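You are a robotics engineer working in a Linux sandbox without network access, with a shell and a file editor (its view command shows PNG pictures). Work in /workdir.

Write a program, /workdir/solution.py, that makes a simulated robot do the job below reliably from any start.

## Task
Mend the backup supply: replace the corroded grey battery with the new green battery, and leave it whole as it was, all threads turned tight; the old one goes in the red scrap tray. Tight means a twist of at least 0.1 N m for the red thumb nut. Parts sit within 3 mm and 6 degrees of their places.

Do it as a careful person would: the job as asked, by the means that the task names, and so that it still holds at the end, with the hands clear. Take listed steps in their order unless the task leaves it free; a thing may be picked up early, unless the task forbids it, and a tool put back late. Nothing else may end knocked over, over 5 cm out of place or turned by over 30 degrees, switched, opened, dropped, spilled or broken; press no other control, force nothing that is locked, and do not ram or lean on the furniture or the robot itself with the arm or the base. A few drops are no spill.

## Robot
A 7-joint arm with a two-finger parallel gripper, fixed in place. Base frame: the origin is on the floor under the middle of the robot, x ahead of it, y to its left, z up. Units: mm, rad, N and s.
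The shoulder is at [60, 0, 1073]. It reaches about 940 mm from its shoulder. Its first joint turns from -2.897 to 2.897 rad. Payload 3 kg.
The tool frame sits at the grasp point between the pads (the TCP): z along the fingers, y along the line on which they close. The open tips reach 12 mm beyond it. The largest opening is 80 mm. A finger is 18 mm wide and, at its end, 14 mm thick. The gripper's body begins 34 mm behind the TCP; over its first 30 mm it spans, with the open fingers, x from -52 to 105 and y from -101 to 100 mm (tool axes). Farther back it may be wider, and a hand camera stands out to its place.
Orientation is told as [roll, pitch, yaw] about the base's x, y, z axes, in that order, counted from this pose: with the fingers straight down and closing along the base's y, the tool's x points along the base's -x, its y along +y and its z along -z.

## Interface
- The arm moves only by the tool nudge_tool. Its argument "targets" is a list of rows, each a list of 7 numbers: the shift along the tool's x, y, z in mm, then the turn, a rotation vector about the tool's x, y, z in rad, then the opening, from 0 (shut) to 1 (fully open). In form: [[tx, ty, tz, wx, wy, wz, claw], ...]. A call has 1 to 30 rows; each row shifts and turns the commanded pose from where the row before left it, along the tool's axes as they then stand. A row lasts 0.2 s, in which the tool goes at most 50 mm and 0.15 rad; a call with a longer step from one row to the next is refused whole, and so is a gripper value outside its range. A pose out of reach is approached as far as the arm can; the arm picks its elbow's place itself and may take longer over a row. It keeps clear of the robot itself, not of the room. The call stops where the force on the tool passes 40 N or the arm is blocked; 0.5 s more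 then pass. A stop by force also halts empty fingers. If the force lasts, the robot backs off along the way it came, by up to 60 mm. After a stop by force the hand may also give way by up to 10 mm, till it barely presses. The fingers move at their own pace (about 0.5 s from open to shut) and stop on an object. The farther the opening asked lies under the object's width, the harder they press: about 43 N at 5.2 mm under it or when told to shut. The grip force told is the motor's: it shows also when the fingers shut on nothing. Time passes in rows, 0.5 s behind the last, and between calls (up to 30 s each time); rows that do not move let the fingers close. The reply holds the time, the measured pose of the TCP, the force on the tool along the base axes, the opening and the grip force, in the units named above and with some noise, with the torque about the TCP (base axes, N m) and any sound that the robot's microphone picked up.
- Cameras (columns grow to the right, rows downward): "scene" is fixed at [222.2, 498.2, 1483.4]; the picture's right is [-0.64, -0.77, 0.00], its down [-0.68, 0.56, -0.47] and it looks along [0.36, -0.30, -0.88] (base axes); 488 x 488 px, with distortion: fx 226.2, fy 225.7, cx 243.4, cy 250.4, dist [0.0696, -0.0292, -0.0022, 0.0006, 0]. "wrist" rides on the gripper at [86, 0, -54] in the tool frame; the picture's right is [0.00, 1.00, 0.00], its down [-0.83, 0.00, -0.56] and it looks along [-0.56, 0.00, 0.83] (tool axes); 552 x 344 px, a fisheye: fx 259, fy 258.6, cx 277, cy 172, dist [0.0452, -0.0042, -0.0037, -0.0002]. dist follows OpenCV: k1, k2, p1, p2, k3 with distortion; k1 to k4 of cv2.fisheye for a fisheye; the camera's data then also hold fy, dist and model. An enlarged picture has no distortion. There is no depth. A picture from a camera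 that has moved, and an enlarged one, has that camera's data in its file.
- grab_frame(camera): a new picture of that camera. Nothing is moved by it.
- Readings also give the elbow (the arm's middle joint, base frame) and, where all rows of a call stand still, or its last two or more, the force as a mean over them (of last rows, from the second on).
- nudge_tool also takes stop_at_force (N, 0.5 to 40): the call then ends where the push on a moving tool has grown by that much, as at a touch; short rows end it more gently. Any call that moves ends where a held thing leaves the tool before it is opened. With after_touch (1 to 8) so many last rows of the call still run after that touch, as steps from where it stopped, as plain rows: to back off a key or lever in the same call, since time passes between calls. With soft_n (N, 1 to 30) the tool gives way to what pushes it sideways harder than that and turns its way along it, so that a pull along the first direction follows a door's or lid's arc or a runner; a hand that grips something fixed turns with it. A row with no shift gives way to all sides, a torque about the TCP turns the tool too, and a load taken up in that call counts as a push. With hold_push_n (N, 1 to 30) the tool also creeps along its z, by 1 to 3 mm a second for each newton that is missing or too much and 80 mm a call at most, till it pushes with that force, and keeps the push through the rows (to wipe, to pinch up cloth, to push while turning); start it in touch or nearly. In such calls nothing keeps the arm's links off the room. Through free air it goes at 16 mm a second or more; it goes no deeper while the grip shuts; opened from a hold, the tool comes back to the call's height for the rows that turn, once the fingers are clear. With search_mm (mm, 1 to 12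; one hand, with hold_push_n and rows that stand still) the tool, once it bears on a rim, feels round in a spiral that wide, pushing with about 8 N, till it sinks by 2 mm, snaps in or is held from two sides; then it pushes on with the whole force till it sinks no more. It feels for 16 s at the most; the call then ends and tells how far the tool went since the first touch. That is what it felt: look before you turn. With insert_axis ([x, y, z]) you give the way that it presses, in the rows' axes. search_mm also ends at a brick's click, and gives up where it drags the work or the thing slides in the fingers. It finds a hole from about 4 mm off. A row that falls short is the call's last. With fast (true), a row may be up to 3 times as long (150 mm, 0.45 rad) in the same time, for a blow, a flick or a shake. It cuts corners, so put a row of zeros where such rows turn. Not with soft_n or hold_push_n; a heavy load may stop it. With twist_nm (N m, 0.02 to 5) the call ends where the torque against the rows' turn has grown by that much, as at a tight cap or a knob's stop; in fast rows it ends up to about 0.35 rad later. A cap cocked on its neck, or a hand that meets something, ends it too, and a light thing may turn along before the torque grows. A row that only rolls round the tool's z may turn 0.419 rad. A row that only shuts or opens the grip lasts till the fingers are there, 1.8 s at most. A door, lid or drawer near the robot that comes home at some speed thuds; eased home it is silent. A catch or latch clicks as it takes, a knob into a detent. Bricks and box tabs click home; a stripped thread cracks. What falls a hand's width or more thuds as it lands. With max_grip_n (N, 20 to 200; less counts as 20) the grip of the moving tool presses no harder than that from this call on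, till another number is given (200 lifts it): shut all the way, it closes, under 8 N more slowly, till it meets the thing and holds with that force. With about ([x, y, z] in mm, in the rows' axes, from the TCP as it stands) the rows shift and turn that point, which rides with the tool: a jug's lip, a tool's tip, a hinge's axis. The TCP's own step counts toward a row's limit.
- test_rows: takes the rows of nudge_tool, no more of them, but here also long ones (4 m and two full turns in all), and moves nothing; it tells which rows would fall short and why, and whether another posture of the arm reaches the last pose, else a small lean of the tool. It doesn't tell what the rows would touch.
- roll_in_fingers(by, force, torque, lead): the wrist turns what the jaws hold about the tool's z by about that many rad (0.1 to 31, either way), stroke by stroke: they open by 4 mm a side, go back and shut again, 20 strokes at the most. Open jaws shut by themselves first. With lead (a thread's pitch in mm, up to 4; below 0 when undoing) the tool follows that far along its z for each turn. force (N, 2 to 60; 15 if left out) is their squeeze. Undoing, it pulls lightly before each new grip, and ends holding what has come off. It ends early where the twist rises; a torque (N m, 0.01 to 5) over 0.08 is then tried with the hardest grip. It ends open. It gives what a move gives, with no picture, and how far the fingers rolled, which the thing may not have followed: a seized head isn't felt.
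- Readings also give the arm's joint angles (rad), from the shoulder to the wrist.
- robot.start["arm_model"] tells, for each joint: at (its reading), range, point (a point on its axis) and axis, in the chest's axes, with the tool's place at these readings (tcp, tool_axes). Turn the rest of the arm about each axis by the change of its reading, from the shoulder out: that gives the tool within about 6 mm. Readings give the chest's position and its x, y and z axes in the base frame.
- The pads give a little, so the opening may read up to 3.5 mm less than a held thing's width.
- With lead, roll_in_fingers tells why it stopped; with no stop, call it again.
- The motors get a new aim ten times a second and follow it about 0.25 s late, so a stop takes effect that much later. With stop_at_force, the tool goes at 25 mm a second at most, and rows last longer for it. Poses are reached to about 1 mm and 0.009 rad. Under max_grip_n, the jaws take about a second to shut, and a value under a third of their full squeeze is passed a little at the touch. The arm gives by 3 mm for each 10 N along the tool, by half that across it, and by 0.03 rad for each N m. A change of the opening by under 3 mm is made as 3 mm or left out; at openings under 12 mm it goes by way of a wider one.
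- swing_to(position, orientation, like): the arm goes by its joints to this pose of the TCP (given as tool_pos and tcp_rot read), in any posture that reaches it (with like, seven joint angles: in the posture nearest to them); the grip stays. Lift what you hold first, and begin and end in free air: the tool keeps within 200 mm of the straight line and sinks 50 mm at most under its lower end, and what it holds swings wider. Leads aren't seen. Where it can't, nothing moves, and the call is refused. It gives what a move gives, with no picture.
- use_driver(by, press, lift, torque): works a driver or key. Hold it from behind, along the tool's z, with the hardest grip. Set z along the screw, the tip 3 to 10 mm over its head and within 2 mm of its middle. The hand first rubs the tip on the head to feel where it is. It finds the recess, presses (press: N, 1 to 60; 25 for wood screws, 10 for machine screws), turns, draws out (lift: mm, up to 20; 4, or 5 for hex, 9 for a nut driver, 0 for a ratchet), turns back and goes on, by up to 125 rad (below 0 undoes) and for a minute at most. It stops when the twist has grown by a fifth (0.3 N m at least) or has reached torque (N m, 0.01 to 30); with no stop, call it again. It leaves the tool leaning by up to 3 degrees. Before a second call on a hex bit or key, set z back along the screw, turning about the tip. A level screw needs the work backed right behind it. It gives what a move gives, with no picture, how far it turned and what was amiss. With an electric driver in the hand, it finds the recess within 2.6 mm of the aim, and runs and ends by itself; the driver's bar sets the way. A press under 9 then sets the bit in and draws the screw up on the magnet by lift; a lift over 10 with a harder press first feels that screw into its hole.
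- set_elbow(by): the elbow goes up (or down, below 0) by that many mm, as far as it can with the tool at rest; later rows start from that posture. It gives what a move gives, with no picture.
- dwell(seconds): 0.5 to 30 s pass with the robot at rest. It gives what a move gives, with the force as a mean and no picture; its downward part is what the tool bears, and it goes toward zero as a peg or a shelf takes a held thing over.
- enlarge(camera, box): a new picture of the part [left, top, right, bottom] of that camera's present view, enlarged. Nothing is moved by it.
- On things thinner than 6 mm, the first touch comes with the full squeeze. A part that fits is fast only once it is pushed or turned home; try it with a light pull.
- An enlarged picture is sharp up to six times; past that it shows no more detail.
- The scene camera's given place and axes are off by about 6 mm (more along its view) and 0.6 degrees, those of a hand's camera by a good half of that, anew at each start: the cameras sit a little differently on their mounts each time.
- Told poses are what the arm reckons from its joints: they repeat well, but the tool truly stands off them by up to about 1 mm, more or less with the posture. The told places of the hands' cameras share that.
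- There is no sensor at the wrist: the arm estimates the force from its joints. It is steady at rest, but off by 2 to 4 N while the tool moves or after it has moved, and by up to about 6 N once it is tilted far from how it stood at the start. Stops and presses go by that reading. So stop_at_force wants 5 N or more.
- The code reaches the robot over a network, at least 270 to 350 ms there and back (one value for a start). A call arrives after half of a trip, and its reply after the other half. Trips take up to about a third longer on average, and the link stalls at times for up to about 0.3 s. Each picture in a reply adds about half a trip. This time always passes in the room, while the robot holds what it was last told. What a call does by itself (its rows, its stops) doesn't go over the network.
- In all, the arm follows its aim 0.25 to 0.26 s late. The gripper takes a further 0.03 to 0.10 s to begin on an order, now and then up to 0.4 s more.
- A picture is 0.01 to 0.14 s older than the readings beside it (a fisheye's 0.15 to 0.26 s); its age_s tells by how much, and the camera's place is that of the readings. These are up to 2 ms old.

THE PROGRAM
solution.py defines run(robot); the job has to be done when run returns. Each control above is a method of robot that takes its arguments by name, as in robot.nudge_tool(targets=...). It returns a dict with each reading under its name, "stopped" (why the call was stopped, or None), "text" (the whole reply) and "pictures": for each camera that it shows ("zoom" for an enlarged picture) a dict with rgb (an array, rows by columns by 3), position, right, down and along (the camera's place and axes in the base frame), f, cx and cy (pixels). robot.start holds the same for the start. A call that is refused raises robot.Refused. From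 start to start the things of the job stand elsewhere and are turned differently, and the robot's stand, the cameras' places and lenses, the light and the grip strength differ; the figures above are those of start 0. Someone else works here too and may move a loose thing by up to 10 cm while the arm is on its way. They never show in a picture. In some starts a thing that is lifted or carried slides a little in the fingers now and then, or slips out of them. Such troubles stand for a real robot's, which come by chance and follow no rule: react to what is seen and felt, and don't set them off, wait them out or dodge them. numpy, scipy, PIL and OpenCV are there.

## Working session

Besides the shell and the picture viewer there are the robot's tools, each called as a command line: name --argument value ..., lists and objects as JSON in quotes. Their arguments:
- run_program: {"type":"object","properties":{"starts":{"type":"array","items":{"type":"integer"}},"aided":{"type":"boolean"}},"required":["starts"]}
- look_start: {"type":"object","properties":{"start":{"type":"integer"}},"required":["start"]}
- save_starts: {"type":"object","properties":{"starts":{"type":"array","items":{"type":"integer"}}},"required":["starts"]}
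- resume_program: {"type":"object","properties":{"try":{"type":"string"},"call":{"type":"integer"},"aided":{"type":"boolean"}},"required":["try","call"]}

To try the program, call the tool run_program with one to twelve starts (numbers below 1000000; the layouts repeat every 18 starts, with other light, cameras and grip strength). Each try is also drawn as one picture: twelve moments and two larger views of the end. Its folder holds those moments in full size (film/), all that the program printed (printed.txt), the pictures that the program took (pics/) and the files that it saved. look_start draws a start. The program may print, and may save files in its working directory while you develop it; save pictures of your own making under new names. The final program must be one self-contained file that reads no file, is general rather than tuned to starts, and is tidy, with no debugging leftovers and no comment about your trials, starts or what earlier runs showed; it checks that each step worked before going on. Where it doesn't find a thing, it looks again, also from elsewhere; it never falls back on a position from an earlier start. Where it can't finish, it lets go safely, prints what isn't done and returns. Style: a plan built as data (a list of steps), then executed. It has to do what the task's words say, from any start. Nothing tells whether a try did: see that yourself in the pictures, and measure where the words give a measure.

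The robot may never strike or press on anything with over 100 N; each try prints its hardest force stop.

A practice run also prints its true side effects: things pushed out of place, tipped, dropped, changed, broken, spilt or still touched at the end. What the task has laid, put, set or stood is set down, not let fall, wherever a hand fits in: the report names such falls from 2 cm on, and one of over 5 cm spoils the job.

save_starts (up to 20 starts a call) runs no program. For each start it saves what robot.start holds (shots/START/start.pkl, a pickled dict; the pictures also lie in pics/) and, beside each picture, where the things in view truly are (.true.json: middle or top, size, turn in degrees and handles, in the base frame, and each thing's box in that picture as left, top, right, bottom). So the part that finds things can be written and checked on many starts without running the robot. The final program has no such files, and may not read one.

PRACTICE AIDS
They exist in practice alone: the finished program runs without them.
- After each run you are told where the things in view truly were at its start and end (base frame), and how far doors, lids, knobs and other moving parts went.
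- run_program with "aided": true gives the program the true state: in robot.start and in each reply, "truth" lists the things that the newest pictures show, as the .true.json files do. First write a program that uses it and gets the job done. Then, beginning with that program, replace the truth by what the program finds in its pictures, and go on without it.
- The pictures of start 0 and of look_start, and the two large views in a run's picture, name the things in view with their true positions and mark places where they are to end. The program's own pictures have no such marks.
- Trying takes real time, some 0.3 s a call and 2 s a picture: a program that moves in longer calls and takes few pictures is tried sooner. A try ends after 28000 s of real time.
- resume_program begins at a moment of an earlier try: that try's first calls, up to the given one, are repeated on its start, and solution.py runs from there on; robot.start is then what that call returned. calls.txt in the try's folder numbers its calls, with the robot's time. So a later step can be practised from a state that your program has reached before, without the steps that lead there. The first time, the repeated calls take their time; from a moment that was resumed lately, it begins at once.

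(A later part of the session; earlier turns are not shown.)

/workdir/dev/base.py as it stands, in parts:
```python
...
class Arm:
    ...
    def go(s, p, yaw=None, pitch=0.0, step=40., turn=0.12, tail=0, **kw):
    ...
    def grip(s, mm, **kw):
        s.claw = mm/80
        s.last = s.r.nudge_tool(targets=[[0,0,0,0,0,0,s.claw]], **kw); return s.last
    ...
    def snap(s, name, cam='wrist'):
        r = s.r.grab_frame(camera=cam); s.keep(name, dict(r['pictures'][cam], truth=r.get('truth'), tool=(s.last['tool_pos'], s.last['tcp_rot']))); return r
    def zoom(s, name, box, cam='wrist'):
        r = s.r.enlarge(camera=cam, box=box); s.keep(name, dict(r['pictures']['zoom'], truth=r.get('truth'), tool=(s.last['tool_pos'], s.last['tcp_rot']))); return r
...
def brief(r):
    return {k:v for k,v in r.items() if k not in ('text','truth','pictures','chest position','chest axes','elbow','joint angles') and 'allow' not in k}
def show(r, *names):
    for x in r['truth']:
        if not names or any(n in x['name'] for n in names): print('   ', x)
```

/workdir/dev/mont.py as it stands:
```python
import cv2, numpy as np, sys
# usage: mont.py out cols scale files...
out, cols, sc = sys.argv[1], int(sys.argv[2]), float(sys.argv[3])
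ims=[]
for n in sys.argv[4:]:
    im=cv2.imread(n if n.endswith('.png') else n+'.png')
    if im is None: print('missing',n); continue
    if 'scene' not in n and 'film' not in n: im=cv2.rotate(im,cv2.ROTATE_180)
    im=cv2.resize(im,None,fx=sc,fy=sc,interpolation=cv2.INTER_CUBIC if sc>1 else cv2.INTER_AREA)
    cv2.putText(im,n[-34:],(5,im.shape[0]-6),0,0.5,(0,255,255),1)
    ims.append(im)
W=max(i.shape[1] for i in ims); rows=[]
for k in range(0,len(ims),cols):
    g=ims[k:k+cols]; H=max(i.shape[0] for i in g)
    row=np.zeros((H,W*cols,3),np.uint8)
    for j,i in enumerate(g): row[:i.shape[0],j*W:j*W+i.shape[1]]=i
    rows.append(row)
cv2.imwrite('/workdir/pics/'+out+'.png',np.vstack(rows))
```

View /workdir/pics/a.png

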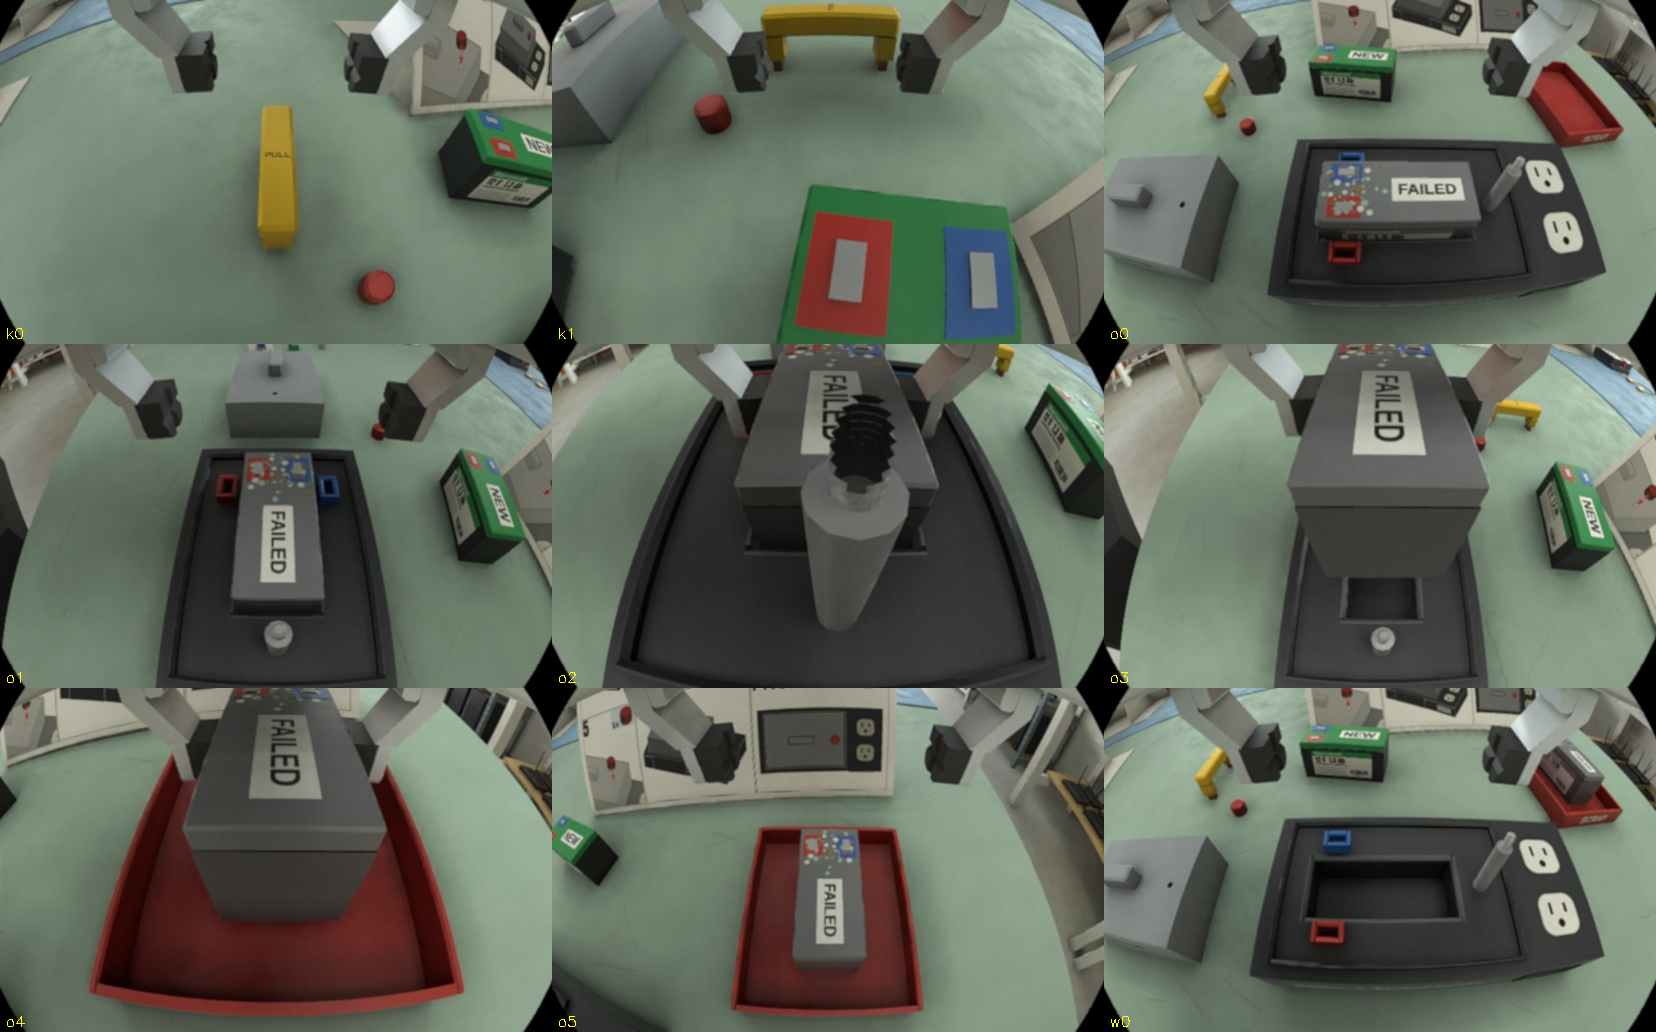

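View /workdir/pics/b.png

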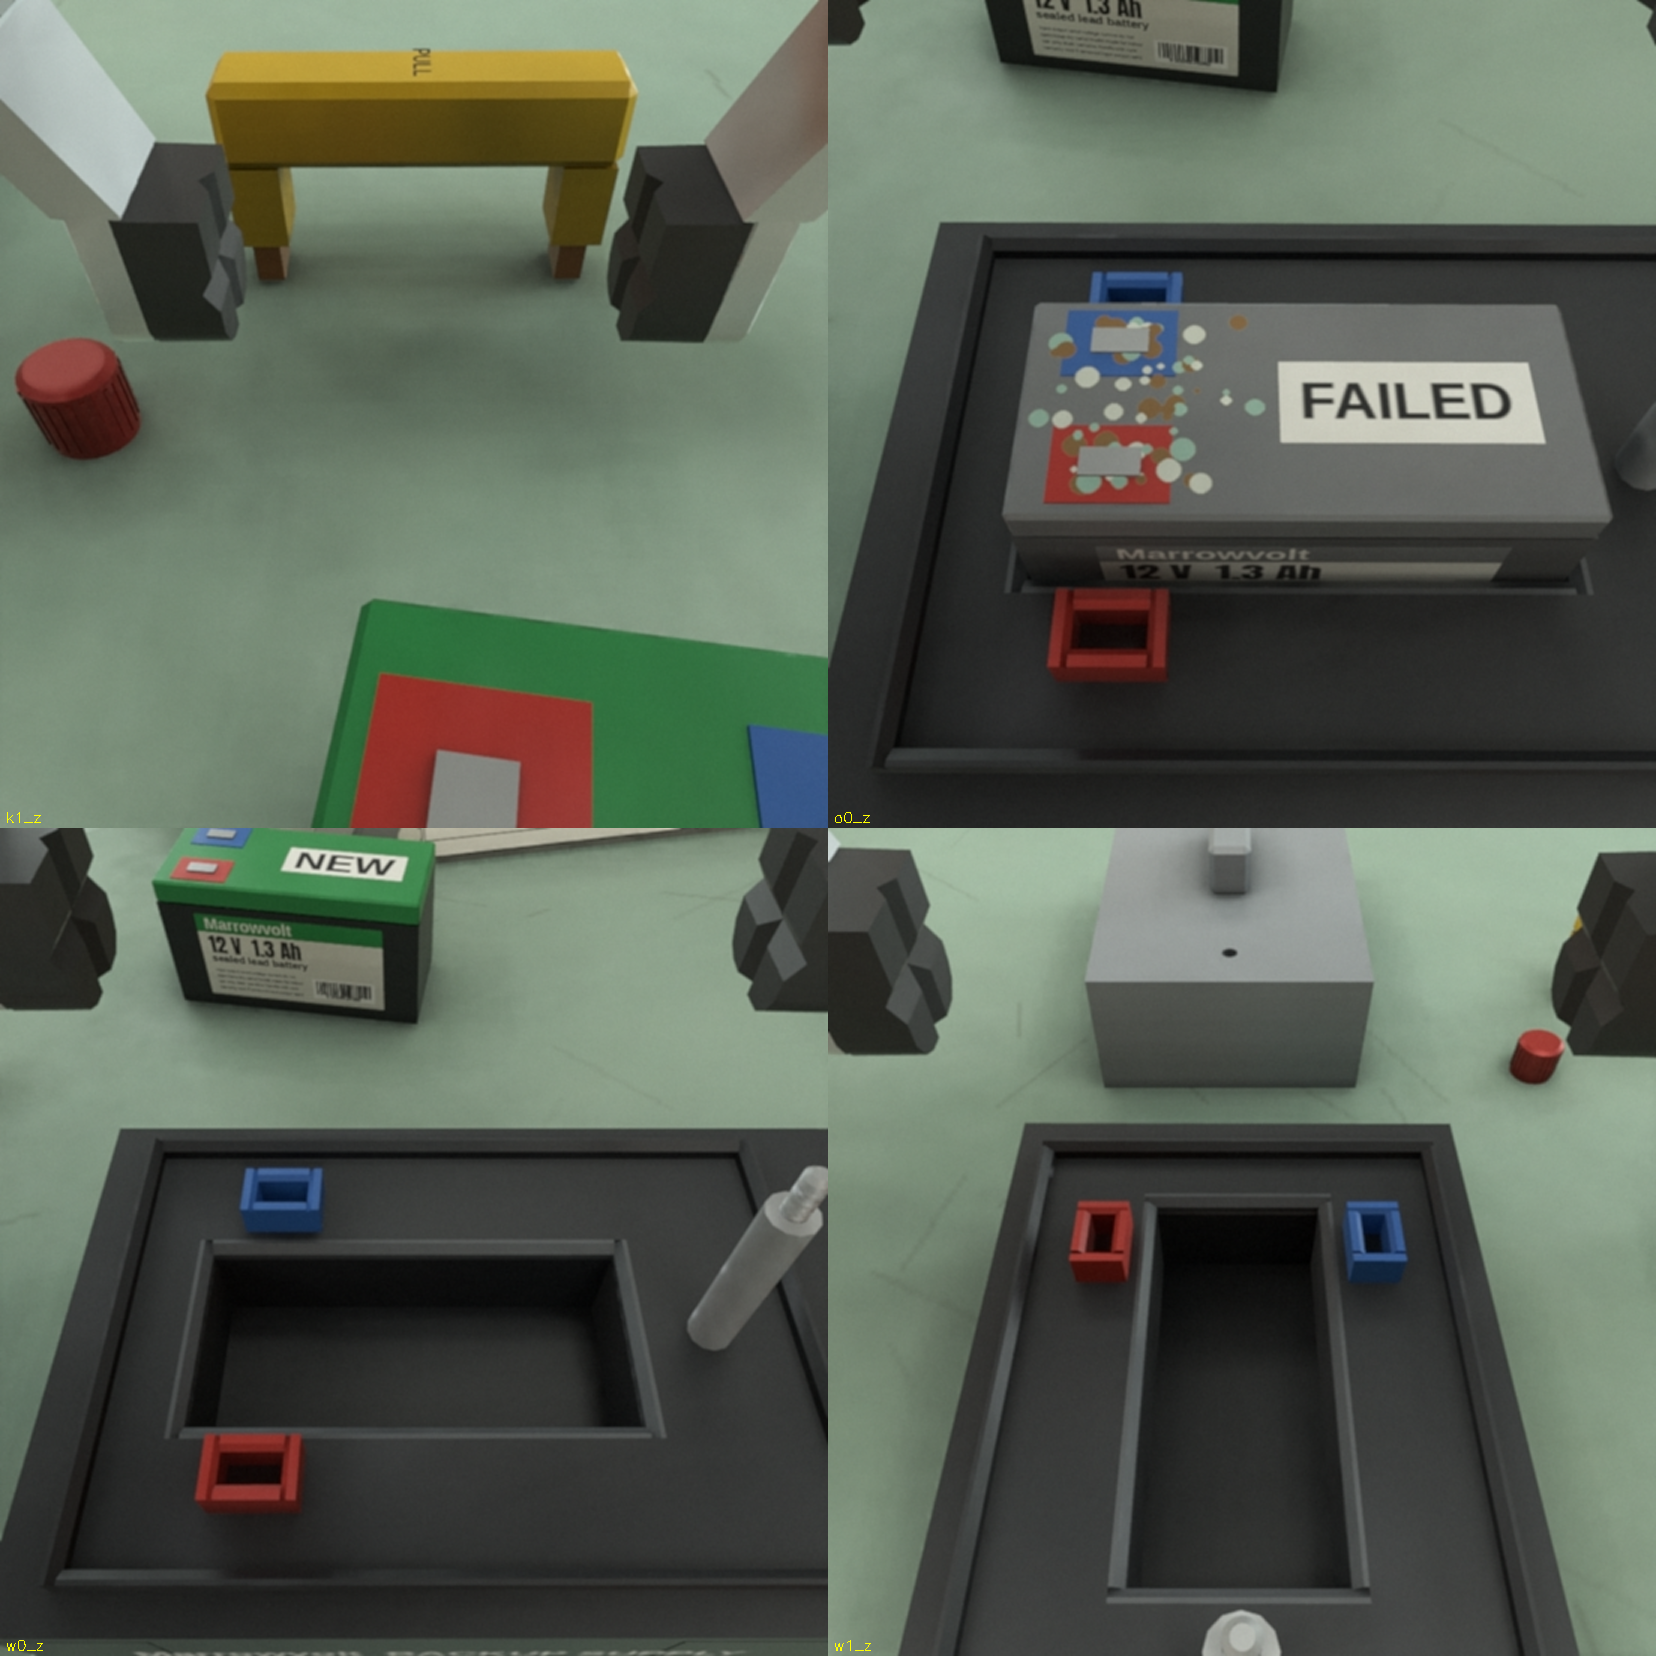

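```bash
cd /workdir; cat dev/base.py > solution.py; cat >> solution.py <<'EOF'
def run(robot):
    a = Arm(robot)
    yaw = np.radians(35.3)
    a.go([578,532,890], np.radians(116)); a.snap('n0')
    a.go([578,532,800], tail=1); r=a.go([578,532,788], step=4); print(brief(r))
    r = a.grip(0); print(brief(r)); a.snap('n1')
    a.go([578,532,880], step=15); 
    a.go([446,386.5,880], yaw+np.pi/2); r=a.go([446,386.5,845], tail=3); print(brief(r)); r=a.snap('n2'); show(r,'green')
    r = a.go([446,386.5,800], step=2, stop_at_force=10); print(brief(r)); r=a.snap('n3'); show(r,'green','supply')
    a.grip(70); a.go(a.p+[0,0,100]); r=a.snap('n4'); show(r,'green','supply')
    a.claw=0.5
    a.go([470,670,900], yaw); a.go([470,670,790]); r=a.go([470,670,778], step=4); print(brief(r))
    r = a.grip(0); print(brief(r)); a.snap('n5')
    a.go([470,670,900], step=20); a.go([427.4,412.4,900]); r=a.go([427.4,412.4,842], tail=3); print(brief(r)); r=a.snap('n6'); show(r,'link')
    r = a.go([427.4,412.4,820], step=2, stop_at_force=6); print(brief(r)); r=a.snap('n7'); show(r,'link')
    for k in range(7):
        r = robot.nudge_tool(targets=[[0,0,1.5,0,0,0,0],[0]*7,[0]*7]); a.last = r; print(brief(r)); show(r,'link')
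        if r['stopped'] or r['ft_force'][2]>30: break
    a.snap('n8')
EOF
```

```text
(no output)
```

resume_program --try "runs/009_start4" --call 94 --aided true

```text
start 4: the program ran to its end; ended at 360 s after 34 calls; force stops 0; side effects: wups link is still touched; picture: runs/010_start4/film.png
truly, at the start (base frame, mm): small backup supply middle [469.0, 354.0, 791.0], turned -54.0 degrees; new green battery middle [578.0, 532.0, 766.0], turned -64.0 degrees; battery cover middle [451.0, 378.0, 820.0], turned -54.0 degrees; red thumb nut middle [485.0, 332.0, 842.0], turned -54.0 degrees; red scrap tray top [750.0, 283.0, 744.0], turned 135.0 degrees; red scrap tray middle [750.0, 283.0, 752.0], turned -45.0 degrees
truly, at the end (base frame, mm): small backup supply middle [469.0, 354.0, 791.0], turned -55.0 degrees; new green battery middle [446.0, 387.0, 786.0], turned -55.0 degrees; battery cover middle [311.0, 571.0, 772.0], turned -54.0 degrees; yellow battery link middle [427.0, 413.0, 810.0], turned -54.0 degrees; red thumb nut middle [450.0, 590.0, 747.0], turned 110.0 degrees; corroded grey battery middle [751.0, 283.0, 770.0], turned -135.0 degrees; red scrap tray top [750.0, 283.0, 744.0], turned 135.0 degrees; red scrap tray middle [750.0, 283.0, 752.0], turned -45.0 degrees; leaflet middle [819.0, 546.0, 873.0], turned -42.0 degrees; plain silver knob middle [255.0, 813.0, 748.0], turned -45.0 degrees
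: 17.1, 'finger_force': 40.8}
    {'name': 'yellow battery link', 'centre': [427.0, 413.0, 814.0], 'size': [18.0, 80.0, 41.0], 'yaw': -54.0, 'tilt': 0, 'foot_top_z': [793.0, 834.0]}
{'stopped': None, 't': 352.3, 'tool_pos': [426.7, 412.3, 830.2], 'tcp_rot': [0.003, -0.002, 0.621], 'ft_force': [-0.6, -2.7, -0.9], 'mean force': [-0.63, -2.81, -0.97], 'moment': [0.1, -0.08, 0.0], 'width': 17.1, 'finger_force': 41.4}
    {'name': 'yellow battery link', 'centre': [427.0, 413.0, 813.0], 'size': [18.0, 80.0, 41.0], 'yaw': -54.0, 'tilt': 0, 'foot_top_z': [792.0, 833.0]}
{'stopped': None, 't': 353.8, 'tool_pos': [426.9, 412.4, 828.1], 'tcp_rot': [0.003, -0.002, 0.621], 'ft_force': [0.8, -1.7, -0.5], 'mean force': [0.91, -1.6, -0.46], 'moment': [0.03, 0.11, -0.01], 'width': 17.1, 'finger_force': 41.1}
    {'name': 'yellow battery link', 'centre': [427.0, 413.0, 811.0], 'size': [18.0, 80.0, 41.0], 'yaw': -54.0, 'tilt': 0, 'foot_top_z': [790.0, 831.0]}
{'stopped': None, 't': 355.2, 'tool_pos': [426.9, 412.7, 827.2], 'tcp_rot': [0.003, -0.002, 0.621], 'ft_force': [0.5, -2.6, 2.4], 'mean force': [0.48, -2.86, 2.34], 'moment': [0.14, 0.12, -0.03], 'width': 17.1, 'finger_force': 41.1}
    {'name': 'yellow battery link', 'centre': [427.0, 413.0, 810.0], 'size': [18.0, 80.0, 41.0], 'yaw': -54.0, 'tilt': 0, 'foot_top_z': [789.0, 830.0]}
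{'stopped': None, 't': 356.7, 'tool_pos': [426.9, 412.7, 827.1], 'tcp_rot': [0.002, -0.002, 0.621], 'ft_force': [-0.6, -3.8, 6.9], 'mean force': [-0.58, -3.77, 6.71], 'moment': [0.1, 0.16, -0.03], 'width': 17.1, 'finger_force': 40.4}
    {'name': 'yellow battery link', 'centre': [427.0, 413.0, 810.0], 'size': [18.0, 80.0, 41.0], 'yaw': -54.0, 'tilt': 0, 'foot_top_z': [789.0, 830.0]}
{'stopped': None, 't': 358.1, 'tool_pos': [426.9, 412.7, 827.1], 'tcp_rot': [0.002, -0.002, 0.621], 'ft_force': [-1.2, -4.5, 9.2], 'mean force': [-1.2, -4.51, 9.22], 'moment': [0.08, 0.18, -0.04], 'width': 17.1, 'finger_force': 40.8}
    {'name': 'yellow battery link', 'centre': [427.0, 413.0, 810.0], 'size': [18.0, 80.0, 41.0], 'yaw': -54.0, 'tilt': 0, 'foot_top_z': [789.0, 830.0]}
{'stopped': None, 't': 359.6, 'tool_pos': [426.9, 412.7, 827.0], 'tcp_rot': [0.002, -0.002, 0.621], 'ft_force': [-2.3, -5.9, 13.7], 'mean force': [-2.39, -5.8, 13.63], 'moment': [0.06, 0.21, -0.05], 'width': 17.1, 'finger_force': 41.2}
    {'name': 'yellow battery link', 'centre': [427.0, 413.0, 810.0], 'size': [18.0, 80.0, 41.0], 'yaw': -54.0, 'tilt': 0, 'foot_top_z': [789.0, 830.0]}
```

```bash
cd /workdir/runs/010_start4; cat printed.txt | sed 's/stopped in row [0-9]*: the force on the tool changed by as much as was asked; the commanded pose now lies on the row.s line, as far along as the tool got/TOUCH/' | cut -c1-330; tail -1 calls.txt; python3 /workdir/dev/mont.py a 3 1 n0 n1 n2 n3 n4 n5 n6 n7 n8
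```

```text
{'stopped': None, 't': 312.9, 'tool_pos': [577.8, 531.7, 787.7], 'tcp_rot': [-0.002, -0.002, 2.026], 'ft_force': [-0.4, -1.6, 1.5], 'moment': [0.04, -0.11, -0.04], 'width': 80.0, 'finger_force': 0.1}
{'stopped': None, 't': 314.8, 'tool_pos': [577.8, 531.7, 787.9], 'tcp_rot': [0.005, 0.005, 2.026], 'ft_force': [1.1, -3.6, 1.7], 'mean force': [0.18, -2.77, 1.81], 'moment': [0.23, 0.13, -0.11], 'width': 42.9, 'finger_force': 41.3}
{'stopped': None, 't': 321.2, 'tool_pos': [444.9, 386.9, 844.8], 'tcp_rot': [0.002, 0.002, 2.185], 'ft_force': [-0.2, -2.0, -5.4], 'mean force': [-0.05, -1.99, -5.59], 'moment': [0.11, -0.05, 0.01], 'width': 42.9, 'finger_force': 41.2}
    {'name': 'new green battery', 'centre': [446.0, 386.0, 823.0], 'size': [97.0, 43.0, 52.0], 'yaw': -55.0, 'tilt': 0, 'foot_top_z': [797.0, 849.0]}
stopped TOUCH
{'stopped': "TOUCH", 't': 327.2, 'tool_pos': [445.0, 387.1, 807.9], 'tcp_rot': [0.002, 0.002, 2.185], 'ft_force': [0.3, -2.3, -4.9], 'moment': [0.23, 0.04, -0.06], 'width': 42.9, 'finger_force': 41.0, 'stopped in row 23': "the force on the tool changed by as much as was asked; the commanded pose now lies on the row's line, as fa
    {'name': 'small backup supply', 'centre': [469.0, 354.0, 791.0], 'size': [240.0, 125.0, 103.0], 'yaw': -55.0, 'tilt': 0, 'foot_top_z': [740.0, 843.0]}
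    {'name': 'new green battery', 'centre': [445.0, 386.0, 786.0], 'size': [97.0, 43.0, 52.0], 'yaw': -55.0, 'tilt': 0, 'foot_top_z': [760.0, 812.0]}
    {'name': 'small backup supply', 'centre': [469.0, 354.0, 791.0], 'size': [240.0, 125.0, 103.0], 'yaw': -55.0, 'tilt': 0, 'foot_top_z': [740.0, 843.0]}
    {'name': 'new green battery', 'centre': [446.0, 387.0, 786.0], 'size': [97.0, 43.0, 52.0], 'yaw': -55.0, 'tilt': 0, 'foot_top_z': [760.0, 812.0]}
{'stopped': None, 't': 337.6, 'tool_pos': [469.8, 669.9, 777.8], 'tcp_rot': [0.002, -0.002, 0.62], 'ft_force': [0.1, -2.2, 1.6], 'moment': [0.16, 0.08, -0.06], 'width': 40.0, 'finger_force': 0.1}
{'stopped': None, 't': 338.9, 'tool_pos': [469.9, 669.8, 777.9], 'tcp_rot': [0.002, -0.004, 0.62], 'ft_force': [0.2, -2.2, 1.3], 'mean force': [0.1, -2.28, 1.46], 'moment': [0.16, 0.08, -0.07], 'width': 17.1, 'finger_force': 41.1}
{'stopped': None, 't': 346.0, 'tool_pos': [427.3, 412.7, 841.4], 'tcp_rot': [0.005, 0.002, 0.621], 'ft_force': [-1.7, -2.4, 2.1], 'mean force': [-1.37, -2.31, 1.15], 'moment': [0.01, -0.15, 0.11], 'width': 17.1, 'finger_force': 41.8}
    {'name': 'yellow battery link', 'centre': [427.0, 413.0, 824.0], 'size': [18.0, 80.0, 41.0], 'yaw': -54.0, 'tilt': 0, 'foot_top_z': [803.0, 845.0]}
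stopped TOUCH
{'stopped': "TOUCH", 't': 348.9, 'tool_pos': [426.9, 412.4, 832.7], 'tcp_rot': [0.003, -0.002, 0.621], 'ft_force': [-0.9, -3.3, 1.3], 'moment': [0.18, -0.1, -0.17], 'width': 17.1, 'finger_force': 41.3, 'stopped in row 8': "the force on the tool changed by as much as was asked; the commanded pose now lies on the row's line, as fa
    {'name': 'yellow battery link', 'centre': [427.0, 412.0, 815.0], 'size': [18.0, 80.0, 41.0], 'yaw': -54.0, 'tilt': 0, 'foot_top_z': [795.0, 836.0]}
{'stopped': None, 't': 350.9, 'tool_pos': [427.0, 412.4, 831.4], 'tcp_rot': [0.003, -0.002, 0.621], 'ft_force': [-1.6, -1.9, 0.3], 'mean force': [-1.79, -2.14, 0.31], 'moment': [-0.01, -0.12, -0.03], 'width': 17.1, 'finger_force': 40.8}
    {'name': 'yellow battery link', 'centre': [427.0, 413.0, 814.0], 'size': [18.0, 80.0, 41.0], 'yaw': -54.0, 'tilt': 0, 'foot_top_z': [793.0, 834.0]}
{'stopped': None, 't': 352.3, 'tool_pos': [426.7, 412.3, 830.2], 'tcp_rot': [0.003, -0.002, 0.621], 'ft_force': [-0.6, -2.7, -0.9], 'mean force': [-0.63, -2.81, -0.97], 'moment': [0.1, -0.08, 0.0], 'width': 17.1, 'finger_force': 41.4}
    {'name': 'yellow battery link', 'centre': [427.0, 413.0, 813.0], 'size': [18.0, 80.0, 41.0], 'yaw': -54.0, 'tilt': 0, 'foot_top_z': [792.0, 833.0]}
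{'stopped': None, 't': 353.8, 'tool_pos': [426.9, 412.4, 828.1], 'tcp_rot': [0.003, -0.002, 0.621], 'ft_force': [0.8, -1.7, -0.5], 'mean force': [0.91, -1.6, -0.46], 'moment': [0.03, 0.11, -0.01], 'width': 17.1, 'finger_force': 41.1}
    {'name': 'yellow battery link', 'centre': [427.0, 413.0, 811.0], 'size': [18.0, 80.0, 41.0], 'yaw': -54.0, 'tilt': 0, 'foot_top_z': [790.0, 831.0]}
{'stopped': None, 't': 355.2, 'tool_pos': [426.9, 412.7, 827.2], 'tcp_rot': [0.003, -0.002, 0.621], 'ft_force': [0.5, -2.6, 2.4], 'mean force': [0.48, -2.86, 2.34], 'moment': [0.14, 0.12, -0.03], 'width': 17.1, 'finger_force': 41.1}
    {'name': 'yellow battery link', 'centre': [427.0, 413.0, 810.0], 'size': [18.0, 80.0, 41.0], 'yaw': -54.0, 'tilt': 0, 'foot_top_z': [789.0, 830.0]}
{'stopped': None, 't': 356.7, 'tool_pos': [426.9, 412.7, 827.1], 'tcp_rot': [0.002, -0.002, 0.621], 'ft_force': [-0.6, -3.8, 6.9], 'mean force': [-0.58, -3.77, 6.71], 'moment': [0.1, 0.16, -0.03], 'width': 17.1, 'finger_force': 40.4}
    {'name': 'yellow battery link', 'centre': [427.0, 413.0, 810.0], 'size': [18.0, 80.0, 41.0], 'yaw': -54.0, 'tilt': 0, 'foot_top_z': [789.0, 830.0]}
{'stopped': None, 't': 358.1, 'tool_pos': [426.9, 412.7, 827.1], 'tcp_rot': [0.002, -0.002, 0.621], 'ft_force': [-1.2, -4.5, 9.2], 'mean force': [-1.2, -4.51, 9.22], 'moment': [0.08, 0.18, -0.04], 'width': 17.1, 'finger_force': 40.8}
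    {'name': 'yellow battery link', 'centre': [427.0, 413.0, 810.0], 'size': [18.0, 80.0, 41.0], 'yaw': -54.0, 'tilt': 0, 'foot_top_z': [789.0, 830.0]}
{'stopped': None, 't': 359.6, 'tool_pos': [426.9, 412.7, 827.0], 'tcp_rot': [0.002, -0.002, 0.621], 'ft_force': [-2.3, -5.9, 13.7], 'mean force': [-2.39, -5.8, 13.63], 'moment': [0.06, 0.21, -0.05], 'width': 17.1, 'finger_force': 41.2}
    {'name': 'yellow battery link', 'centre': [427.0, 413.0, 810.0], 'size': [18.0, 80.0, 41.0], 'yaw': -54.0, 'tilt': 0, 'foot_top_z': [789.0, 830.0]}
128 359.9 s grab_frame
```

View /workdir/pics/a.png

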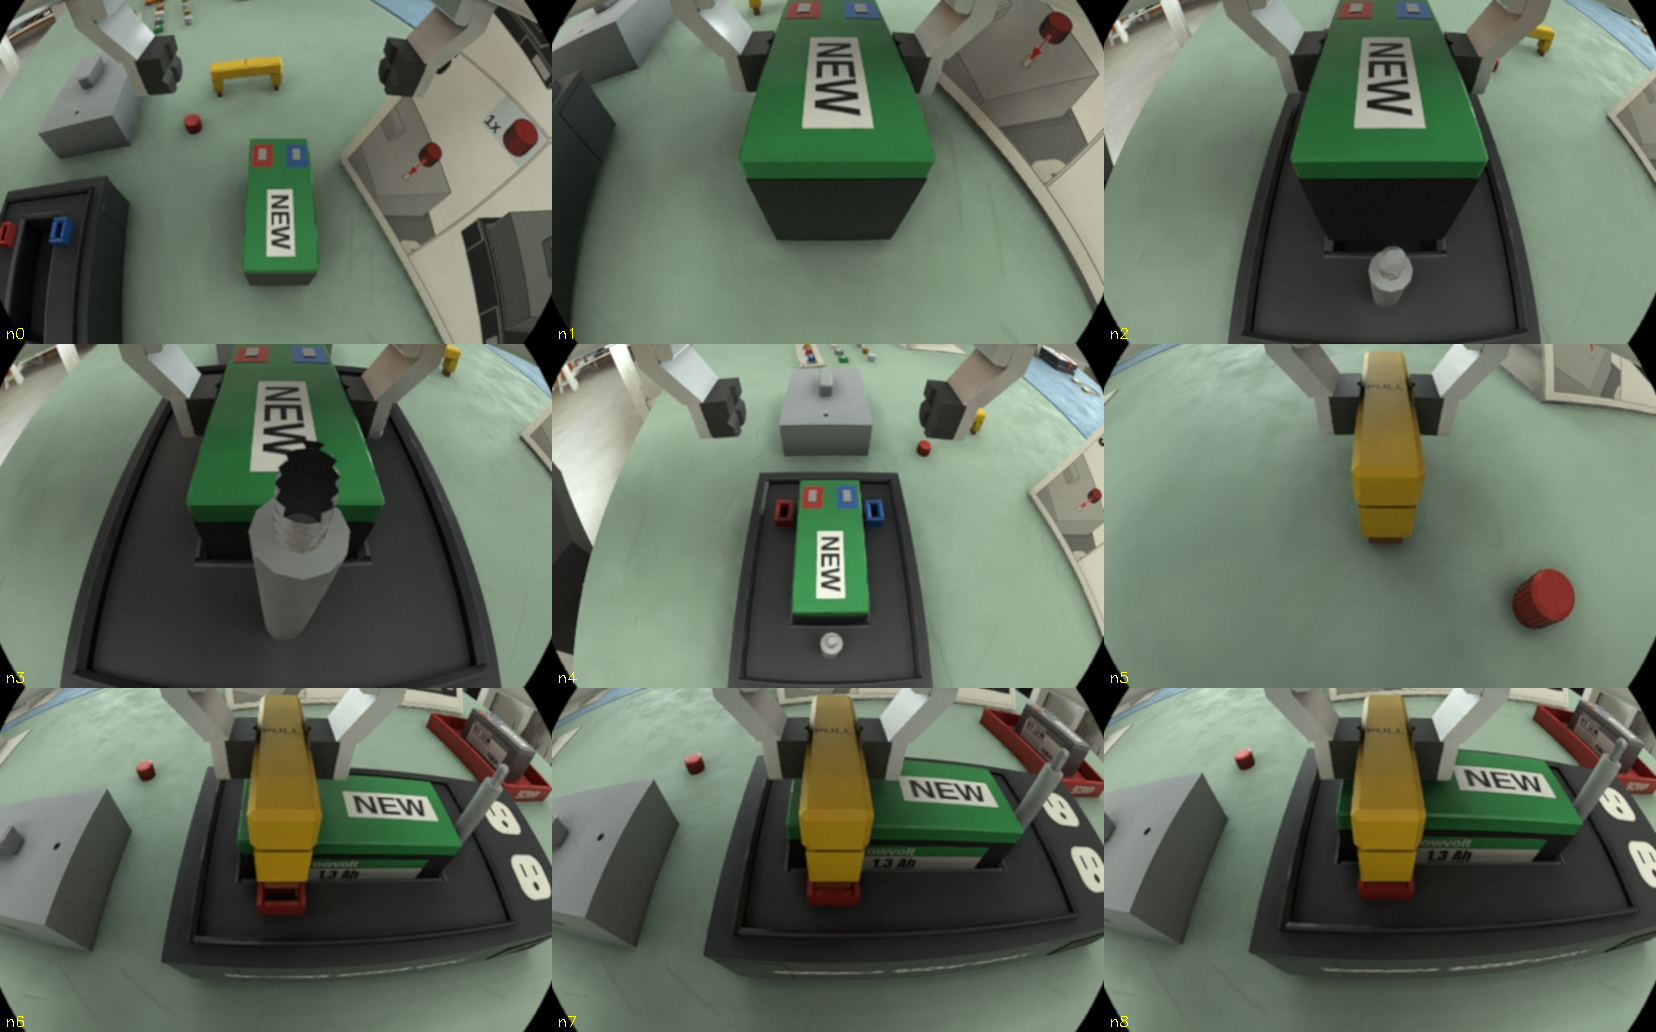

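```bash
cd /workdir; cat >> dev/base.py <<'EOF'
_brief = brief
def brief(r):
    d = _brief(r)
    d = {k:v for k,v in d.items() if not k.startswith('stopped in')}
    if d['stopped'] and 'changed by as much' in d['stopped']: d['stopped'] = 'TOUCH'
    return d
EOF
cat dev/base.py > solution.py; cat >> solution.py <<'EOF'
def run(robot):
    a = Arm(robot)
    yaw = np.radians(35.3)
    for k in range(7):
        r = robot.nudge_tool(targets=[[0,0,1.2,0,0,0,0],[0]*7,[0]*7]); a.last = r; print(brief(r)); show(r,'link')
        if r['stopped'] or r['ft_force'][2]>33: break
    a.snap('p0')
    r = a.go(a.p+[0,0,1.5], tail=2); print(brief(r)); show(r,'link')
    a.grip(40); a.go(a.p+[0,0,80]); r=a.snap('p1'); show(r,'link','supply')
    a.go([311,571,900], np.radians(126)); a.snap('c0'); a.go([311,571,815],tail=1); r=a.go([311,571,802], step=4); print(brief(r))
    r = a.grip(0); print(brief(r))
    a.go([311,571,920], step=20); a.go([451.4,378.2,920], yaw+np.pi/2); r=a.go([451.4,378.2,900], tail=2); print(brief(r)); r=a.snap('c1'); show(r,'cover')
    r=a.go([451.4,378.2,866], tail=2, step=10); print(brief(r)); r=a.snap('c2'); show(r,'cover')
    r=a.go([451.4,378.2,840], step=1.5, stop_at_force=8); print(brief(r)); r=a.snap('c3'); show(r,'cover')
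    a.grip(40); a.go(a.p+[0,0,60]); r=a.snap('c4'); show(r,'cover','supply')
    a.go([450,590,900], yaw); a.go([450,590,770], tail=1); r=a.go([450,590,754], step=4); print(brief(r))
    r = a.grip(0); print(brief(r)); a.snap('t0')
    a.go([450,590,900]); a.go([484.4,332,900]); r=a.go([484.4,332,866],tail=2); print(brief(r)); r=a.snap('t1'); show(r,'nut'); a.zoom('t1_z',[217,190,337,310])
EOF
```

```text
(no output)
```

resume_program --try "runs/010_start4" --call 128 --aided true

```text
start 4: the program ran to its end; ended at 417 s after 38 calls; force stops 0; side effects: wups nut is still touched; picture: runs/011_start4/film.png
truly, at the start (base frame, mm): small backup supply middle [469.0, 354.0, 791.0], turned -54.0 degrees; new green battery middle [578.0, 532.0, 766.0], turned -64.0 degrees; battery cover middle [451.0, 378.0, 820.0], turned -54.0 degrees; red thumb nut middle [485.0, 332.0, 842.0], turned -54.0 degrees; red scrap tray top [750.0, 283.0, 744.0], turned 135.0 degrees; red scrap tray middle [750.0, 283.0, 752.0], turned -45.0 degrees
truly, at the end (base frame, mm): small backup supply middle [469.0, 354.0, 791.0], turned -55.0 degrees; battery cover middle [452.0, 379.0, 820.0], turned -55.0 degrees; red thumb nut middle [483.0, 332.0, 859.0], turned 110.0 degrees; corroded grey battery middle [751.0, 283.0, 770.0], turned -135.0 degrees; red scrap tray top [750.0, 283.0, 744.0], turned 135.0 degrees; red scrap tray middle [750.0, 283.0, 752.0], turned -45.0 degrees; leaflet middle [819.0, 546.0, 873.0], turned -42.0 degrees
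'ft_force': [0.5, -2.6, 0.8], 'mean force': [0.56, -2.36, 1.07], 'moment': [0.14, 0.11, 0.03], 'width': 15.7, 'finger_force': 41.1}
{'stopped': None, 't': 390.8, 'tool_pos': [451.6, 378.0, 899.8], 'tcp_rot': [0.0, 0.0, 2.188], 'ft_force': [0.4, -1.1, 0.1], 'mean force': [0.27, -1.28, -0.3], 'moment': [0.0, -0.05, -0.07], 'width': 15.7, 'finger_force': 40.6}
    {'name': 'battery cover', 'centre': [452.0, 378.0, 870.0], 'size': [150.0, 102.0, 65.0], 'yaw': -55.0, 'tilt': 0, 'foot_top_z': [837.0, 903.0]}
{'stopped': None, 't': 393.4, 'tool_pos': [451.8, 378.4, 866.4], 'tcp_rot': [0.0, 0.0, 2.188], 'ft_force': [1.0, -1.1, 1.1], 'mean force': [0.28, -1.21, 0.63], 'moment': [-0.06, 0.12, -0.09], 'width': 15.7, 'finger_force': 40.6}
    {'name': 'battery cover', 'centre': [452.0, 378.0, 837.0], 'size': [150.0, 102.0, 65.0], 'yaw': -55.0, 'tilt': 0, 'foot_top_z': [804.0, 870.0]}
stopped stopped in row 14: the force on the tool changed by as much as was asked; the commanded pose now lies on the row's line, as far along as the tool got
{'stopped': 'TOUCH', 't': 397.5, 'tool_pos': [451.5, 378.8, 849.8], 'tcp_rot': [0.002, 0.003, 2.188], 'ft_force': [0.3, -3.1, 1.2], 'moment': [0.32, -0.02, 0.08], 'width': 15.7, 'finger_force': 40.8}
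    {'name': 'battery cover', 'centre': [452.0, 378.0, 821.0], 'size': [150.0, 102.0, 65.0], 'yaw': -55.0, 'tilt': 0, 'foot_top_z': [788.0, 853.0]}
    {'name': 'small backup supply', 'centre': [469.0, 354.0, 791.0], 'size': [240.0, 125.0, 103.0], 'yaw': -55.0, 'tilt': 0, 'foot_top_z': [740.0, 843.0]}
    {'name': 'battery cover', 'centre': [452.0, 379.0, 820.0], 'size': [150.0, 102.0, 65.0], 'yaw': -55.0, 'tilt': 0, 'foot_top_z': [788.0, 853.0]}
{'stopped': None, 't': 408.4, 'tool_pos': [450.5, 590.7, 754.5], 'tcp_rot': [0.0, -0.001, 0.616], 'ft_force': [1.1, -4.2, -0.7], 'moment': [0.3, 0.12, -0.07], 'width': 39.7, 'finger_force': 0.1}
{'stopped': None, 't': 409.6, 'tool_pos': [450.3, 590.6, 754.4], 'tcp_rot': [0.0, -0.001, 0.616], 'ft_force': [1.0, -4.2, -0.8], 'mean force': [0.91, -4.18, -0.83], 'moment': [0.3, 0.12, -0.07], 'width': 16.8, 'finger_force': 40.7}
{'stopped': None, 't': 415.6, 'tool_pos': [483.8, 332.5, 865.2], 'tcp_rot': [0.0, 0.007, 0.616], 'ft_force': [-0.1, -2.2, 0.1], 'mean force': [-0.01, -1.85, -0.15], 'moment': [0.14, -0.2, -0.04], 'width': 16.8, 'finger_force': 40.7}
    {'name': 'red thumb nut', 'centre': [483.0, 332.0, 859.0], 'size': [18.0, 18.0, 15.0], 'yaw': 110.0, 'tilt': 1, 'foot_top_z': [851.0, 866.0]}
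```

```bash
cd /workdir/runs/011_start4; cat printed.txt | cut -c1-330; tail -1 calls.txt; python3 /workdir/dev/mont.py a 3 1 p0 p1 c0 c1 c2 c3 c4 t0 t1 t1_z
```

```text
{'stopped': None, 't': 361.6, 'tool_pos': [427.1, 412.6, 827.0], 'tcp_rot': [0.002, -0.001, 0.621], 'ft_force': [-3.0, -6.5, 16.0], 'mean force': [-2.98, -6.44, 16.08], 'moment': [0.01, 0.23, -0.05], 'width': 17.1, 'finger_force': 40.9}
    {'name': 'yellow battery link', 'centre': [427.0, 413.0, 810.0], 'size': [18.0, 80.0, 41.0], 'yaw': -54.0, 'tilt': 0, 'foot_top_z': [789.0, 830.0]}
{'stopped': None, 't': 363.0, 'tool_pos': [427.1, 412.6, 827.0], 'tcp_rot': [0.002, -0.001, 0.621], 'ft_force': [-3.5, -7.0, 18.3], 'mean force': [-3.54, -7.06, 18.32], 'moment': [-0.01, 0.26, -0.07], 'width': 17.1, 'finger_force': 41.1}
    {'name': 'yellow battery link', 'centre': [427.0, 413.0, 810.0], 'size': [18.0, 80.0, 41.0], 'yaw': -54.0, 'tilt': 0, 'foot_top_z': [789.0, 830.0]}
{'stopped': None, 't': 364.5, 'tool_pos': [427.1, 412.6, 827.0], 'tcp_rot': [0.002, -0.002, 0.619], 'ft_force': [-4.1, -7.7, 20.7], 'mean force': [-4.2, -7.74, 20.66], 'moment': [-0.03, 0.28, -0.09], 'width': 17.1, 'finger_force': 40.8}
    {'name': 'yellow battery link', 'centre': [427.0, 413.0, 810.0], 'size': [18.0, 80.0, 41.0], 'yaw': -54.0, 'tilt': 0, 'foot_top_z': [789.0, 830.0]}
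{'stopped': None, 't': 365.9, 'tool_pos': [427.1, 412.6, 827.0], 'tcp_rot': [0.002, -0.002, 0.619], 'ft_force': [-4.8, -8.4, 22.9], 'mean force': [-4.77, -8.38, 22.92], 'moment': [-0.03, 0.26, -0.08], 'width': 17.1, 'finger_force': 40.9}
    {'name': 'yellow battery link', 'centre': [427.0, 413.0, 810.0], 'size': [18.0, 80.0, 41.0], 'yaw': -54.0, 'tilt': 0, 'foot_top_z': [789.0, 830.0]}
{'stopped': None, 't': 367.4, 'tool_pos': [427.1, 412.6, 826.9], 'tcp_rot': [0.002, -0.002, 0.619], 'ft_force': [-5.4, -9.0, 25.1], 'mean force': [-5.36, -9.02, 25.11], 'moment': [-0.07, 0.3, -0.08], 'width': 17.1, 'finger_force': 41.4}
    {'name': 'yellow battery link', 'centre': [427.0, 413.0, 810.0], 'size': [18.0, 80.0, 41.0], 'yaw': -54.0, 'tilt': 0, 'foot_top_z': [789.0, 830.0]}
{'stopped': None, 't': 368.8, 'tool_pos': [427.1, 412.7, 826.9], 'tcp_rot': [0.0, -0.004, 0.619], 'ft_force': [-6.6, -10.2, 29.7], 'mean force': [-6.54, -10.26, 29.59], 'moment': [-0.08, 0.29, -0.12], 'width': 17.1, 'finger_force': 41.3}
    {'name': 'yellow battery link', 'centre': [427.0, 413.0, 810.0], 'size': [18.0, 80.0, 41.0], 'yaw': -55.0, 'tilt': 0, 'foot_top_z': [789.0, 830.0]}
{'stopped': None, 't': 370.3, 'tool_pos': [427.1, 412.7, 826.9], 'tcp_rot': [0.0, -0.004, 0.619], 'ft_force': [-7.2, -11.0, 31.9], 'mean force': [-7.16, -10.97, 32.0], 'moment': [-0.07, 0.3, -0.11], 'width': 17.1, 'finger_force': 40.6}
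    {'name': 'yellow battery link', 'centre': [427.0, 413.0, 809.0], 'size': [18.0, 80.0, 41.0], 'yaw': -55.0, 'tilt': 0, 'foot_top_z': [789.0, 830.0]}
{'stopped': None, 't': 372.3, 'tool_pos': [427.2, 412.9, 826.9], 'tcp_rot': [0.0, 0.003, 0.62], 'ft_force': [-6.1, -8.8, 28.1], 'mean force': [-6.0, -8.67, 28.36], 'moment': [-0.05, 0.13, -0.09], 'width': 17.1, 'finger_force': 41.1}
    {'name': 'yellow battery link', 'centre': [427.0, 413.0, 810.0], 'size': [18.0, 80.0, 41.0], 'yaw': -55.0, 'tilt': 1, 'foot_top_z': [789.0, 830.0]}
    {'name': 'small backup supply', 'centre': [469.0, 354.0, 791.0], 'size': [240.0, 125.0, 103.0], 'yaw': -55.0, 'tilt': 0, 'foot_top_z': [740.0, 843.0]}
    {'name': 'yellow battery link', 'centre': [427.0, 413.0, 810.0], 'size': [18.0, 80.0, 41.0], 'yaw': -55.0, 'tilt': 0, 'foot_top_z': [789.0, 830.0]}
{'stopped': None, 't': 383.8, 'tool_pos': [311.6, 571.6, 802.0], 'tcp_rot': [-0.004, 0.005, 2.196], 'ft_force': [1.5, -1.5, 1.6], 'moment': [-0.07, 0.21, 0.04], 'width': 40.3, 'finger_force': 0.1}
{'stopped': None, 't': 385.2, 'tool_pos': [311.6, 571.5, 802.2], 'tcp_rot': [0.005, 0.005, 2.193], 'ft_force': [0.5, -2.6, 0.8], 'mean force': [0.56, -2.36, 1.07], 'moment': [0.14, 0.11, 0.03], 'width': 15.7, 'finger_force': 41.1}
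{'stopped': None, 't': 390.8, 'tool_pos': [451.6, 378.0, 899.8], 'tcp_rot': [0.0, 0.0, 2.188], 'ft_force': [0.4, -1.1, 0.1], 'mean force': [0.27, -1.28, -0.3], 'moment': [0.0, -0.05, -0.07], 'width': 15.7, 'finger_force': 40.6}
    {'name': 'battery cover', 'centre': [452.0, 378.0, 870.0], 'size': [150.0, 102.0, 65.0], 'yaw': -55.0, 'tilt': 0, 'foot_top_z': [837.0, 903.0]}
{'stopped': None, 't': 393.4, 'tool_pos': [451.8, 378.4, 866.4], 'tcp_rot': [0.0, 0.0, 2.188], 'ft_force': [1.0, -1.1, 1.1], 'mean force': [0.28, -1.21, 0.63], 'moment': [-0.06, 0.12, -0.09], 'width': 15.7, 'finger_force': 40.6}
    {'name': 'battery cover', 'centre': [452.0, 378.0, 837.0], 'size': [150.0, 102.0, 65.0], 'yaw': -55.0, 'tilt': 0, 'foot_top_z': [804.0, 870.0]}
stopped stopped in row 14: the force on the tool changed by as much as was asked; the commanded pose now lies on the row's line, as far along as the tool got
{'stopped': 'TOUCH', 't': 397.5, 'tool_pos': [451.5, 378.8, 849.8], 'tcp_rot': [0.002, 0.003, 2.188], 'ft_force': [0.3, -3.1, 1.2], 'moment': [0.32, -0.02, 0.08], 'width': 15.7, 'finger_force': 40.8}
    {'name': 'battery cover', 'centre': [452.0, 378.0, 821.0], 'size': [150.0, 102.0, 65.0], 'yaw': -55.0, 'tilt': 0, 'foot_top_z': [788.0, 853.0]}
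    {'name': 'small backup supply', 'centre': [469.0, 354.0, 791.0], 'size': [240.0, 125.0, 103.0], 'yaw': -55.0, 'tilt': 0, 'foot_top_z': [740.0, 843.0]}
    {'name': 'battery cover', 'centre': [452.0, 379.0, 820.0], 'size': [150.0, 102.0, 65.0], 'yaw': -55.0, 'tilt': 0, 'foot_top_z': [788.0, 853.0]}
{'stopped': None, 't': 408.4, 'tool_pos': [450.5, 590.7, 754.5], 'tcp_rot': [0.0, -0.001, 0.616], 'ft_force': [1.1, -4.2, -0.7], 'moment': [0.3, 0.12, -0.07], 'width': 39.7, 'finger_force': 0.1}
{'stopped': None, 't': 409.6, 'tool_pos': [450.3, 590.6, 754.4], 'tcp_rot': [0.0, -0.001, 0.616], 'ft_force': [1.0, -4.2, -0.8], 'mean force': [0.91, -4.18, -0.83], 'moment': [0.3, 0.12, -0.07], 'width': 16.8, 'finger_force': 40.7}
{'stopped': None, 't': 415.6, 'tool_pos': [483.8, 332.5, 865.2], 'tcp_rot': [0.0, 0.007, 0.616], 'ft_force': [-0.1, -2.2, 0.1], 'mean force': [-0.01, -1.85, -0.15], 'moment': [0.14, -0.2, -0.04], 'width': 16.8, 'finger_force': 40.7}
    {'name': 'red thumb nut', 'centre': [483.0, 332.0, 859.0], 'size': [18.0, 18.0, 15.0], 'yaw': 110.0, 'tilt': 1, 'foot_top_z': [851.0, 866.0]}
166 416.5 s enlarge
```

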